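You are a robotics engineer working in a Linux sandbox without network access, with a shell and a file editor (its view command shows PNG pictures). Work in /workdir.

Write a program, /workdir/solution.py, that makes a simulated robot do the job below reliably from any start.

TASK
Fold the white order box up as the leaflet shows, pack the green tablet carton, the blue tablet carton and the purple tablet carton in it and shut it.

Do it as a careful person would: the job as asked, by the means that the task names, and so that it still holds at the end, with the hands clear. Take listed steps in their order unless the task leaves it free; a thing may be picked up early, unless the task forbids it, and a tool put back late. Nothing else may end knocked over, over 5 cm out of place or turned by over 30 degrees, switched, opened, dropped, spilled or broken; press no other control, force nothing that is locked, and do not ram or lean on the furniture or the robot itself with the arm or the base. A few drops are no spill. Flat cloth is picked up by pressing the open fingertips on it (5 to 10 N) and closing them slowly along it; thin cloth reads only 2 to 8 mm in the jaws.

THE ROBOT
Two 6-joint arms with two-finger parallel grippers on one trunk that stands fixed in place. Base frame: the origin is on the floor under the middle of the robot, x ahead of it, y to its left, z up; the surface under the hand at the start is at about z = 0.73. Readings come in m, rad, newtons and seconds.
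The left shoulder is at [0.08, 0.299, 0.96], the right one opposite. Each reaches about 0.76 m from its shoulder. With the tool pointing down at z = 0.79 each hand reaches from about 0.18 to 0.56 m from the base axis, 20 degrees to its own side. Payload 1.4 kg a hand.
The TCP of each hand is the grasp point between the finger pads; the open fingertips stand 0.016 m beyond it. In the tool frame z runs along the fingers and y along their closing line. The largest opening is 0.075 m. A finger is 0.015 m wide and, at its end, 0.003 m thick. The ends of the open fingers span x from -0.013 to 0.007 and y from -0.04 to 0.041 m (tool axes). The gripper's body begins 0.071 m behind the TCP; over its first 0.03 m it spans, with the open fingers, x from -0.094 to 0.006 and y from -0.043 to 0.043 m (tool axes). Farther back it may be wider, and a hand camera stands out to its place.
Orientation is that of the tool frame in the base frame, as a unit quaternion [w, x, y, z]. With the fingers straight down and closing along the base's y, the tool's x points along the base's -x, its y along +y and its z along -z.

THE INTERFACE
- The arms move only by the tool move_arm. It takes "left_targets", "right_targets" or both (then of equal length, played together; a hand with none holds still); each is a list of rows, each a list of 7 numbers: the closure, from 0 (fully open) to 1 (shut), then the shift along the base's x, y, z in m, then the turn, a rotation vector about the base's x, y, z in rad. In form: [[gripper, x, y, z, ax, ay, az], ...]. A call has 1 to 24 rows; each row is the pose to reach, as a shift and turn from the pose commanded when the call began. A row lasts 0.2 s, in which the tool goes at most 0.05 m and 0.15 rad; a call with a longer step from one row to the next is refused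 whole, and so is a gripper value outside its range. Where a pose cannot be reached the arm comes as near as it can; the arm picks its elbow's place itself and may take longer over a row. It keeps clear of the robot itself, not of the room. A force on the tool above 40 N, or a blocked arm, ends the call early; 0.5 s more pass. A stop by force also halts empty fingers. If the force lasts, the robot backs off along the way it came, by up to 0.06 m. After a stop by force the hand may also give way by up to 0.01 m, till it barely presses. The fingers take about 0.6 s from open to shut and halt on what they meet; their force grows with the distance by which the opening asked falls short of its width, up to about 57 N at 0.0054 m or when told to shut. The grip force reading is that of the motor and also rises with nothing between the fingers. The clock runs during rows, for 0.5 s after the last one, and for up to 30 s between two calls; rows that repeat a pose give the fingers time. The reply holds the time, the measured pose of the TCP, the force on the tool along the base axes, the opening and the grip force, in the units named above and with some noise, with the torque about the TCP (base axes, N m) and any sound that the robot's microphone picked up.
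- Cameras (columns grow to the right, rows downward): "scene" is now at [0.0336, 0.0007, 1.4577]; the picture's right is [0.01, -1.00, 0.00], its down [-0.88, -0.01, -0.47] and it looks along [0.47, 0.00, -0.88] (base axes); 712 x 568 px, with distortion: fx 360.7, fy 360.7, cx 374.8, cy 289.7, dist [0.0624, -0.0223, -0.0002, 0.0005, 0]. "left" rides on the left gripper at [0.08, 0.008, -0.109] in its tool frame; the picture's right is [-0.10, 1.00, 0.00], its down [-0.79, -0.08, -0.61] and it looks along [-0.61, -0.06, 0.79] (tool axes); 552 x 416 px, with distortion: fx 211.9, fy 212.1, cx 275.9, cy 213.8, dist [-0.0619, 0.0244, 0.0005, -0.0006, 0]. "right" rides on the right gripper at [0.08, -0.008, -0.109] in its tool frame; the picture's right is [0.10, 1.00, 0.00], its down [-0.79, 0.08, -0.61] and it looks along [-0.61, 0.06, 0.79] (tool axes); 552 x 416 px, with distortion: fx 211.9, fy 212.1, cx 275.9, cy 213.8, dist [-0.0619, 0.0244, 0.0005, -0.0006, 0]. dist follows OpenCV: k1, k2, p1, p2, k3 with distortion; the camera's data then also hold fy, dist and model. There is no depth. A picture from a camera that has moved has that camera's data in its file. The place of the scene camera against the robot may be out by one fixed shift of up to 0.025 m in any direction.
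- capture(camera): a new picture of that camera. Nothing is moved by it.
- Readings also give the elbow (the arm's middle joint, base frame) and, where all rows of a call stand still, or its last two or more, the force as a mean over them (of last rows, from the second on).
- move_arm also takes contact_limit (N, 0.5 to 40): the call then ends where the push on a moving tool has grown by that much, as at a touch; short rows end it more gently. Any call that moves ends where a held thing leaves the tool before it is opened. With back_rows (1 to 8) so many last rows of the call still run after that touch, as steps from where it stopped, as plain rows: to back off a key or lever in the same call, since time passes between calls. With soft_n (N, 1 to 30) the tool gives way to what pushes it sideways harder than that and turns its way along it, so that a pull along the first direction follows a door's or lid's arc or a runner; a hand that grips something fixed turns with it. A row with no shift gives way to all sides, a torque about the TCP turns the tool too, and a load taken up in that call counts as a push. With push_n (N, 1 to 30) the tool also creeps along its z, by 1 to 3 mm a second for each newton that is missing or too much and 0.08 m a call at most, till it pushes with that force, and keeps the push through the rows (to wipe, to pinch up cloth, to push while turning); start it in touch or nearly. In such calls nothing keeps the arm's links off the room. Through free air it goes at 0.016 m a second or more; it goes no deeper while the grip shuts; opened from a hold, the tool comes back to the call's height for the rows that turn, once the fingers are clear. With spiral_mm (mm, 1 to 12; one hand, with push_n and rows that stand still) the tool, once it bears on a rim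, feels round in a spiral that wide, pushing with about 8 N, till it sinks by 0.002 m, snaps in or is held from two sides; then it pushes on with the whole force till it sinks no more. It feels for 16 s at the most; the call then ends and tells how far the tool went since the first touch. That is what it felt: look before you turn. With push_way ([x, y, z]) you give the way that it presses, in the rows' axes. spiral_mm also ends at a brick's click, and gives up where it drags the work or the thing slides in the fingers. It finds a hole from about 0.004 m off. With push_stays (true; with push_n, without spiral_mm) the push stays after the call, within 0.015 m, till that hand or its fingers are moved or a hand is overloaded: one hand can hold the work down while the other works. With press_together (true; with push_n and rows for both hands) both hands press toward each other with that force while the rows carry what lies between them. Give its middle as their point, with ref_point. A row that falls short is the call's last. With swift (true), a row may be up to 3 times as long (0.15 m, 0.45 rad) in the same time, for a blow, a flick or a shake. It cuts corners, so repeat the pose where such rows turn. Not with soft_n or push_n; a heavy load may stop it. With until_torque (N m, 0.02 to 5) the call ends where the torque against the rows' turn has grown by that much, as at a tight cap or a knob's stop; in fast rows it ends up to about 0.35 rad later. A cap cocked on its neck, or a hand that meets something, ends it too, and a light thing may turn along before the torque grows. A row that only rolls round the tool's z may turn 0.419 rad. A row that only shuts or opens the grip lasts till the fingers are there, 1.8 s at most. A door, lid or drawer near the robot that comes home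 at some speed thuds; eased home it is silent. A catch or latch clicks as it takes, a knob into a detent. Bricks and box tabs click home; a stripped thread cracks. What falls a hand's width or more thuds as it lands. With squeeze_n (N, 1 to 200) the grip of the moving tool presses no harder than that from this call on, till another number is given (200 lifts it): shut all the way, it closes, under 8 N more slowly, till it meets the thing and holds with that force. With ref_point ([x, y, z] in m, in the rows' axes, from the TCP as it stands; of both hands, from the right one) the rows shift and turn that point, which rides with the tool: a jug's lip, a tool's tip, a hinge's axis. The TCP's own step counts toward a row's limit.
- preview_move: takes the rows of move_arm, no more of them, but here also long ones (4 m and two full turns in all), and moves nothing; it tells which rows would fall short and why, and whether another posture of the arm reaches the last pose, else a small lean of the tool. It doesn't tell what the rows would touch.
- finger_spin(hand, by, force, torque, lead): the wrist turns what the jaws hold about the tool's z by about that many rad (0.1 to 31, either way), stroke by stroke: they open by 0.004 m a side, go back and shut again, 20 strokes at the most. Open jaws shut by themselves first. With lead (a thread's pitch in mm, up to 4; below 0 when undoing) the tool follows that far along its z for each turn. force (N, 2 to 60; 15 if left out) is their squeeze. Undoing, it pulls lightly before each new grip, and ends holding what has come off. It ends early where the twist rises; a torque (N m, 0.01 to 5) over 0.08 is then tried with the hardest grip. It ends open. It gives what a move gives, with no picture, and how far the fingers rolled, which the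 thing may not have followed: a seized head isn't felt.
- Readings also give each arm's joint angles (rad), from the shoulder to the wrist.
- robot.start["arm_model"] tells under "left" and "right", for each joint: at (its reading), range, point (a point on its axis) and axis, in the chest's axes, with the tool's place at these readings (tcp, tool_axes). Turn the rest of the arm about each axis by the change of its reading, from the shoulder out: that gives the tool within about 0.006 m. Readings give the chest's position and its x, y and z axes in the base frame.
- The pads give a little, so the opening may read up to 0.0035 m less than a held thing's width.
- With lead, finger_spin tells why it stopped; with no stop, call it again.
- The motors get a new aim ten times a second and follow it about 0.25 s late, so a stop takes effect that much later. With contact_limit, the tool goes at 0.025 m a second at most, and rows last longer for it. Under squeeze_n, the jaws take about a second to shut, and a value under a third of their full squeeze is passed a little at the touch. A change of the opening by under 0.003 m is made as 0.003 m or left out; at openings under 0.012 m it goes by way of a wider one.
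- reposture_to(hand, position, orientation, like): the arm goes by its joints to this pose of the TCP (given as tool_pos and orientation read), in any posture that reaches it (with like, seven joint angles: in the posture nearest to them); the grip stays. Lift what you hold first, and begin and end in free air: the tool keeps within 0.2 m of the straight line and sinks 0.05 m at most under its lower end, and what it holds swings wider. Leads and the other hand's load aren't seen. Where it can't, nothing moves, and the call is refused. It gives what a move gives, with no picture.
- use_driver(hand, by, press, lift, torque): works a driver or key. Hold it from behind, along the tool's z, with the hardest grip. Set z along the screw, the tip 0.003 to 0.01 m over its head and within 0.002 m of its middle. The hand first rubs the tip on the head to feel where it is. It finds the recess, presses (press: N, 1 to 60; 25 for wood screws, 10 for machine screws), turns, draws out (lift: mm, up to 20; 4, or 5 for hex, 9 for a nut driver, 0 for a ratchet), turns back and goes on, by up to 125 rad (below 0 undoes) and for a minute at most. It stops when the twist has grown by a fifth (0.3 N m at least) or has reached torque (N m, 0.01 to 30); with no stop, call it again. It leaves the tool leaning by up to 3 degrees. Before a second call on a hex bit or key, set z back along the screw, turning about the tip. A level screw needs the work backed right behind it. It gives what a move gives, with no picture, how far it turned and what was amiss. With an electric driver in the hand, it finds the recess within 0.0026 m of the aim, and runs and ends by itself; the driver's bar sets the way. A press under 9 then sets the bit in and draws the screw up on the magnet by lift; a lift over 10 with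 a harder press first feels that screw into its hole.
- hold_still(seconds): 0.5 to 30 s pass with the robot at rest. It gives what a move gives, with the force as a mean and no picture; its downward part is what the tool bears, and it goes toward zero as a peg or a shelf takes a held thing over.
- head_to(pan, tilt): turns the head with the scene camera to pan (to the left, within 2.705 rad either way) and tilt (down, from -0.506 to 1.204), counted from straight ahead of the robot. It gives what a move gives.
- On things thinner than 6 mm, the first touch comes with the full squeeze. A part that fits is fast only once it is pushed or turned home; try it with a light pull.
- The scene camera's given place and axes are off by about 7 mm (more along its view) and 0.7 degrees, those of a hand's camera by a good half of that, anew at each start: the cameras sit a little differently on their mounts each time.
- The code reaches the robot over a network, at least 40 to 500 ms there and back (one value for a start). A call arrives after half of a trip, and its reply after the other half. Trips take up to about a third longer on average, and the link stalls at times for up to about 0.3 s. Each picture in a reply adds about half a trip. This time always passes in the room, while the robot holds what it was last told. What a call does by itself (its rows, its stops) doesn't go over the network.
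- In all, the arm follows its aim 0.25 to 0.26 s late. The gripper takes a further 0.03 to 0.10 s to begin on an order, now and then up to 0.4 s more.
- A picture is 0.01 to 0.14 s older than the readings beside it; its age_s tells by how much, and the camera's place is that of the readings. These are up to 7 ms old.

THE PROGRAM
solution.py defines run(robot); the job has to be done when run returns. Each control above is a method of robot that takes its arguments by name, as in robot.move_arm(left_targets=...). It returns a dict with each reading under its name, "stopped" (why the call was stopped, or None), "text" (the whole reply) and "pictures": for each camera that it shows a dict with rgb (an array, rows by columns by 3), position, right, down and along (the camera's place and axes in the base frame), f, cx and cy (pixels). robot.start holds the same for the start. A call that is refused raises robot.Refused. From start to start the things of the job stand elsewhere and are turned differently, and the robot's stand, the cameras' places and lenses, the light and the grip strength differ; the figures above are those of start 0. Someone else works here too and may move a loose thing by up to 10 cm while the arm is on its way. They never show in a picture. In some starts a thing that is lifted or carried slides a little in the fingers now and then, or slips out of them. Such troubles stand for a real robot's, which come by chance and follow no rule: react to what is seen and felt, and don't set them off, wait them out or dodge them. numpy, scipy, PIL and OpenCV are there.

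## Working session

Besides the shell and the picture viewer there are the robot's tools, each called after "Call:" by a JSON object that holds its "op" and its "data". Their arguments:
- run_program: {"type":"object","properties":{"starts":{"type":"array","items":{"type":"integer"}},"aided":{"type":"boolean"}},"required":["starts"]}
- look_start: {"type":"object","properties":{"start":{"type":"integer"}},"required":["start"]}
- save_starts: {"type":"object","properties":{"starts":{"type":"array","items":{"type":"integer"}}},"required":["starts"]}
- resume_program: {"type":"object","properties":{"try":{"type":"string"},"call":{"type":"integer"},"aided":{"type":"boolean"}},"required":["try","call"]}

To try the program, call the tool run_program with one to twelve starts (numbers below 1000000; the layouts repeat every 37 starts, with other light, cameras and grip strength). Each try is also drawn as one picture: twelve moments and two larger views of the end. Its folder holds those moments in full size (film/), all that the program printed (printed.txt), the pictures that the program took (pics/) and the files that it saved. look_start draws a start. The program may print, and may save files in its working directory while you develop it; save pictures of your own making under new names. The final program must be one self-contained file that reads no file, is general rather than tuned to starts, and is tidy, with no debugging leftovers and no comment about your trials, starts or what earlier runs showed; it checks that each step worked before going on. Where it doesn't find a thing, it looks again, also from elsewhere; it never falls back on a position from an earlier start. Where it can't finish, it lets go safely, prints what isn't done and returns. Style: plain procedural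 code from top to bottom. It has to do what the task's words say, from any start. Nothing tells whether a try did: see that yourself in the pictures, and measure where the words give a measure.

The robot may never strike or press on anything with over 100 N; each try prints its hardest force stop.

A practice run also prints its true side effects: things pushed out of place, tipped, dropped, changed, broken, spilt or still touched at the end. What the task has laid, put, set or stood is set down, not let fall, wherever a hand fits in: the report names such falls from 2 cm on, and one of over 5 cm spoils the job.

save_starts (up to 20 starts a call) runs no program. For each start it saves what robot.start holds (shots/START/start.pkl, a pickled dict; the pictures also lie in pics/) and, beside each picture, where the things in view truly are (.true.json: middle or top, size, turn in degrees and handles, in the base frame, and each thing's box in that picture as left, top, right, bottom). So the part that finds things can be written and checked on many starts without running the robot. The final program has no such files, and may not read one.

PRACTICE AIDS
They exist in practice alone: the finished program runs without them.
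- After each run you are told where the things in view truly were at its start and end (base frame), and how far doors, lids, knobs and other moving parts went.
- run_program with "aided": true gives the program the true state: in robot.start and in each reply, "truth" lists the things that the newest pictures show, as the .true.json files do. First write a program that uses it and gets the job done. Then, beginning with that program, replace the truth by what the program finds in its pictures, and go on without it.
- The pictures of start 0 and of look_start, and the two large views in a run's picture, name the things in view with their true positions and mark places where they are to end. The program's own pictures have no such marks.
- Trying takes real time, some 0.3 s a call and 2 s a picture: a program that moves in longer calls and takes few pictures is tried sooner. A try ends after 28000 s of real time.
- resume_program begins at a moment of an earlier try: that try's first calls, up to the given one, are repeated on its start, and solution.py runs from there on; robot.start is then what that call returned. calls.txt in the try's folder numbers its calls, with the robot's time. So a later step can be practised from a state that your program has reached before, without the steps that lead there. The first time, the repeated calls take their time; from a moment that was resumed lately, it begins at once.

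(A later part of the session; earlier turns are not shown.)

```bash
cd /workdir && ls && wc -l c?.py dev.py
```

```text
__pycache__
an.py
an1.py
an2.py
c1.py
c2.py
c3.py
c4.py
c5.py
c6.py
dev.py
e.py
ed.py
fe.py
geo.py
l2.sh
lg.sh
lib2.py
m1.py
m2.py
m3.py
m4.py
m5.py
m_x.py
mk.py
mock.py
mp.py
old
ops3.py
pics
rg.py
runs
shots
sm.sh
solution.py
start0
t1.py
t10.py
t11.py
t2.py
t3.py
t4.py
t5.py
t6.py
t7.py
t8.py
t9.py
tk.py
tl.py
top.py
ts.py
tw.py
vis.py
vt.py
x1.py
x2.py
xa.py
   278 c1.py
   384 c2.py
   149 c3.py
   409 c4.py
   491 c5.py
   266 c6.py
    66 dev.py
  2043 total
```

```bash
cd /workdir && cat c1.py
```

```text
"""Fold the white order box, pack the three tablet cartons in it and shut it."""
import re
from contextlib import suppress
from types import SimpleNamespace

import cv2
import numpy as np
from scipy import ndimage, sparse
from scipy.sparse.csgraph import dijkstra
from scipy.spatial.transform import Rotation

S = SimpleNamespace()          # everything that the program knows at the moment
HANDS = ('left', 'right')
TABLE = 0.73
UP = np.array([0, 0, 1.0])


class Stuck(Exception):
    """The job can't go on; the text says what isn't done."""


class Halted(Exception):
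    """A move ended before its last waypoint."""


class Moved(Exception):
    """A thing isn't where it was, so the plan has to be made anew."""


def sind(a):
    return np.sin(np.radians(a))


def cosd(a):
    return np.cos(np.radians(a))


def dot(a, b):
    return (a * b).sum(-1)


def turn(vector):
    return Rotation.from_rotvec(vector).as_matrix()


def turn_vector(R):
    return Rotation.from_matrix(R).as_rotvec()


def about(axis, degrees):
    return turn(np.multiply.outer(np.radians(degrees), axis))


def wrap(degrees):
    return (degrees + 180) % 360 - 180


def other(hand):
    return HANDS[1 - HANDS.index(hand)]


# ---------------------------------------------------------------- the arms

SHOULDER = {'left': np.array([0.06, 0.3, 0.96]), 'right': np.array([0.06, -0.3, 0.96])}
UPPER_ARM, FOREARM, ELBOW_BEND, HAND_LINK = 0.264, np.hypot(0.06, 0.245), np.arctan2(0.06, 0.245), 0.074
WRIST = np.array([0.044, 0, 0.1662])       # from the wrist to the TCP, tool axes
TIP = np.array([0, 0, 0.016])
DOWN = np.diag([-1.0, 1, -1])
JOINT_LOW = np.array([-2.5, -1.536, 0.3, -1.536, -1.536, -2.06])
JOINT_HIGH = np.array([2.5, 2.06, 3.05, 1.536, 1.536, 2.06])
JOINT_STIFFNESS = np.array([80, 80, 80, 10, 10, 10.0])
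FARTHEST_LEAD = 0.095                      # an arm that stays farther behind its command counts as blocked
OPEN = 75.0                                # jaw openings are in mm


def joints_for(hand, p, R):
    """The six joint angles that put the TCP at p, R (any number of poses at once)."""
    z = R[..., 2]
    wrist = p - R @ WRIST - SHOULDER[hand]
    swing = np.arctan2(wrist[..., 1], wrist[..., 0])
    out = np.stack([np.cos(swing), np.sin(swing), 0 * swing], -1)
    pitch = np.arctan2(dot(z, out), z[..., 2]) % (2 * np.pi)
    axis = np.cos(pitch)[..., None] * out - np.sin(pitch)[..., None] * UP
    far = dot(wrist, out) - 0.02 - HAND_LINK * np.sin(pitch)
    high = wrist[..., 2] - HAND_LINK * np.cos(pitch)
    bend = np.arccos(np.clip((far ** 2 + high ** 2 - UPPER_ARM ** 2 - FOREARM ** 2) / (2 * UPPER_ARM * FOREARM), -1, 1))
    lift = np.arctan2(far, high) - np.arctan2(FOREARM * np.sin(bend), UPPER_ARM + FOREARM * np.cos(bend))
    elbow = bend + ELBOW_BEND
    sideways = -np.arcsin(np.clip(dot(z, np.cross(UP, out)), -1, 1))
    roll = np.arctan2(dot(R[..., 0], np.cross(z, axis)), dot(R[..., 0], axis))
    return np.stack([swing, lift, elbow, pitch - lift - elbow, sideways, roll], -1)


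def pose_for(hand, q):
    """The TCP's position, axes and Jacobian at the joint angles q."""
    q = np.moveaxis(q, -1, 0)[..., None]
    out = np.concatenate([np.cos(q[0]), np.sin(q[0]), 0 * q[0]], -1)
    side = np.cross(UP, out)
    pitch = q[1] + q[2] + q[3]
    upper, fore, link, axis = (np.sin(a) * out + np.cos(a) * UP
                               for a in (q[1], q[1] + q[2] - ELBOW_BEND, pitch, pitch + np.pi / 2))
    z = np.cos(q[4]) * link - np.sin(q[4]) * side
    x = np.cos(q[5]) * axis + np.sin(q[5]) * np.cross(z, axis)
    R = np.stack([x, np.cross(z, x), z], -1)
    points = SHOULDER[hand] + np.cumsum([0 * out, 0.02 * out, UPPER_ARM * upper, FOREARM * fore, HAND_LINK * link, 0 * out], 0)
    p = points[5] + R @ WRIST
    axes = np.array([UP + 0 * out, side, side, side, axis, z])
    return p, R, np.moveaxis(np.concatenate([np.cross(axes, p - points), axes], -1), 0, -1)


def give(hand, q, load):
    """How far the soft joints yield when the tool pushes with the load (force and torque)."""
    return (load[..., None] * pose_for(hand, q)[2]).sum(-2) / JOINT_STIFFNESS


def joint_margin(q):
    return np.minimum((q - JOINT_LOW) * [1, 1, 0.25, 1, 1, 1], JOINT_HIGH - q).min(-1)


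def spheres(hand, p, R, jaws=OPEN):
    """Centres and radii of spheres that cover the fingers (the first six), the hand and the forearm."""
    y = jaws / 2000
    own = [(x, s * (y + dy), z, r) for x, dy, z, r in
           ((-0.001, 0.002, 0.009, 0.008), (-0.012, 0.005, -0.015, 0.016), (-0.028, 0.004, -0.05, 0.028)) for s in (1, -1)]
    own += [(x, s * 0.02, -0.09, 0.032) for x in (-0.068, -0.02) for s in (1, -1)]
    own = np.array(own + [(-0.044, 0, -0.125, 0.036), (-0.044, 0, -0.166, 0.04), (0.085, 0, -0.118, 0.032), (0.035, 0, -0.115, 0.022)])
    centres = p[..., None, :] + np.einsum('...ij,kj->...ki', R, own[:, :3])
    q = joints_for(hand, p, R)
    out = np.stack([np.cos(q[..., 0]), np.sin(q[..., 0]), 0 * q[..., 0]], -1)
    pitch = q[..., 1:4].sum(-1)
    link, axis, fore = (np.sin(a)[..., None] * out + np.cos(a)[..., None] * UP
                        for a in (pitch, pitch + np.pi / 2, q[..., 1] + q[..., 2] - ELBOW_BEND))
    wrist = centres[..., 11, :]
    arm = [wrist - 0.04 * axis] + [wrist - HAND_LINK * link - back * fore for back in (0, 0.06, 0.12, 0.18)]
    return np.concatenate([centres, np.stack(arm, -2)], -2), np.r_[own[:, 3], 0.038, 0.042, 0.04, 0.04, 0.04]


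def gap(first, second):
    (a, ra), (b, rb) = first, second
    return (np.linalg.norm(a[..., :, None, :] - b[..., None, :, :], axis=-1) - ra[:, None] - rb).min((-1, -2))


def read_pose(hand):
    R = Rotation.from_quat(np.roll(S.reply[hand + '_orientation'], -1)).as_matrix()
    return np.array(S.reply[hand + '_tool_pos']), R


def read_joints(hand):
    return joints_for(hand, *read_pose(hand))


def joint_error(hand):
    """How far the joints truly are from their readings, as far as the pictures have told."""
    return S.mean[ARM[hand]].reshape(2, 6).sum(0)


def pose(hand):
    return pose_for(hand, read_joints(hand) + joint_error(hand))[:2]


def opening(hand):
    return S.reply[hand + '_grip_width'] * 1000


def waypoint(point, R, jaws, force=(0, 0, 0), at=TIP):
    """The tool's point `at` is to be at `point` and to push with `force` there."""
    lever = R @ at
    return SimpleNamespace(p=point - lever, R=R, jaws=jaws, load=np.r_[force, np.cross(lever, force)])


def changed(w, **new):
    return SimpleNamespace(**{**vars(w), **new})


def forget_aim(hand):
    S.sent[hand] = read_pose(hand)
    S.last_q[hand] = read_joints(hand)
    p, R = pose(hand)
    S.aim[hand] = changed(S.aim[hand], p=p, R=R, load=np.zeros(6))


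def steps_between(a, b, count):
    swing = turn_vector(b.R @ a.R.T)
    return [changed(b, p=a.p + (b.p - a.p) * k, R=turn(swing * k) @ a.R, load=a.load + (b.load - a.load) * k)
            for k in np.arange(1, count + 1) / count]


def step_count(a, b, step, swing, push=np.inf):
    load = np.linalg.norm((b.load - a.load) * [1, 1, 0.6, 10, 10, 10])
    return 1 + int(max(np.linalg.norm(b.p - a.p) / step, np.linalg.norm(turn_vector(b.R @ a.R.T)) / swing, load / push))


def command_for(hand, w):
    """The pose to ask for so that the soft joints bring the tool to w and push as w says."""
    q = joints_for(hand, w.p, w.R) - joint_error(hand)
    S.heading[hand] = np.clip(S.heading[hand] + (q - S.last_q[hand]) / 0.001, -1, 1)
    S.last_q[hand] = q
    sag, friction = S.lag[hand].T
    lead = give(hand, q, w.load)
    lead *= FARTHEST_LEAD / max(np.linalg.norm(pose_for(hand, q)[2][:3] @ lead), FARTHEST_LEAD)
    q = q + sag + friction * S.heading[hand] + lead
    p, R = pose_for(hand, np.clip(q, JOINT_LOW + 0.005, JOINT_HIGH - 0.005))[:2]
    return changed(w, p=p, R=R, aim=w)


def learn_lag(hand, before):
    """After a free move: update each joint's sag and friction from how far it stayed behind."""
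    q, asked = read_joints(hand), joints_for(hand, *S.sent[hand])
    for j, heading in enumerate(S.heading[hand]):
        P = S.lag_cov[hand][j] = S.lag_cov[hand][j] + np.diag([0.0015, 0.001]) ** 2
        if abs(heading) > 0.99 and ((q[j] - before[j]) * heading > 0.002 or (S.last_q[hand][j] - q[j]) * heading > 0):
            H = np.array([1, heading])
            gain = P @ H / (H @ P @ H + 0.002 ** 2)
            S.lag[hand][j] = np.clip(S.lag[hand][j] + gain * (asked[j] - q[j] - H @ S.lag[hand][j]), [-0.025, 0], [0.025, 0.035])
            S.lag_cov[hand][j] = P - np.outer(gain, H @ P)


def rows_for(hand, path, step, swing):
    """The poses to ask for on the way through the waypoints; each knows the waypoints that are still to come."""
    aim, rows = S.aim[hand], [changed(S.aim[hand], p=S.sent[hand][0], R=S.sent[hand][1])]
    for i, target in enumerate(path):
        for w in steps_between(aim, target, step_count(aim, target, step, swing, 4)):
            asked = changed(command_for(hand, w), to_come=path[i:])
            rows += steps_between(rows[-1], asked, step_count(rows[-1], asked, 0.048, 0.145))
        aim = target
    return rows[1:]


def go(hand, *path, step=0.025, swing=0.1, free=False, **options):
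    """Lead a hand through the waypoints; `free` says that it touches nothing and may fall short on the way."""
    before, rows, breaks = read_joints(hand), rows_for(hand, path, step, swing), 0
    while rows:
        call, rows, (p, R) = rows[:24], rows[24:], S.sent[hand]
        targets = [np.r_[np.clip(1 - w.jaws / OPEN, 0, 1), w.p - p, turn_vector(w.R @ R.T)].tolist() for w in call]
        S.reply = S.robot.move_arm(**{hand + '_targets': targets}, **options)
        S.clicks += S.reply['text'].count('click')
        S.sent[hand], S.aim[hand] = (call[-1].p, call[-1].R), call[-1].aim
        stop = S.reply['stopped']
        if stop or 'out of reach' in S.reply['text']:
            holding, breaks = S.aim[other(hand)], breaks + 1
            for each in HANDS if stop else [hand]:
                forget_aim(each)
            if stop and 'left the tool' in stop and call[-1].jaws > 0 and breaks < 4:
                # Card that only lay between the open jaws has slid on: both hands take up their work again.
                rows = call[int(re.search(r'\d+', stop)[0]) - 1:]
                if holding.load.any():
                    go(other(hand), holding)
            elif stop or not free or breaks > 3:
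                raise Halted(stop or 'out of reach')
            rows = rows and rows_for(hand, rows[0].to_come, step, swing)
    if free and not breaks and read_joints(hand)[2] > 0.8:
        learn_lag(hand, before)


def wait(seconds=0.5):
    S.reply = S.robot.hold_still(seconds=seconds)
    S.clicks += S.reply['text'].count('click')


def settle(hand, tolerance=0.0015):
    """Take out what the joints' friction left of the last free move."""
    for _ in range(2):
        if np.linalg.norm(pose(hand)[0] - S.aim[hand].p) > tolerance:
            S.last_q[hand] = read_joints(hand)
            go(hand, S.aim[hand], free=True)


def raised(w, height, **new):
    return changed(w, p=w.p + height * UP, load=np.zeros(6), **new)


def come_down(hand, *path):
    """A free move that ends close over something: the last stretch is slow, so that a touch is soft."""
    go(hand, *path[:-1], raised(path[-1], 0.016), free=True)
    settle(hand, 0.004)
    go(hand, path[-1], step=0.007, free=True)
```

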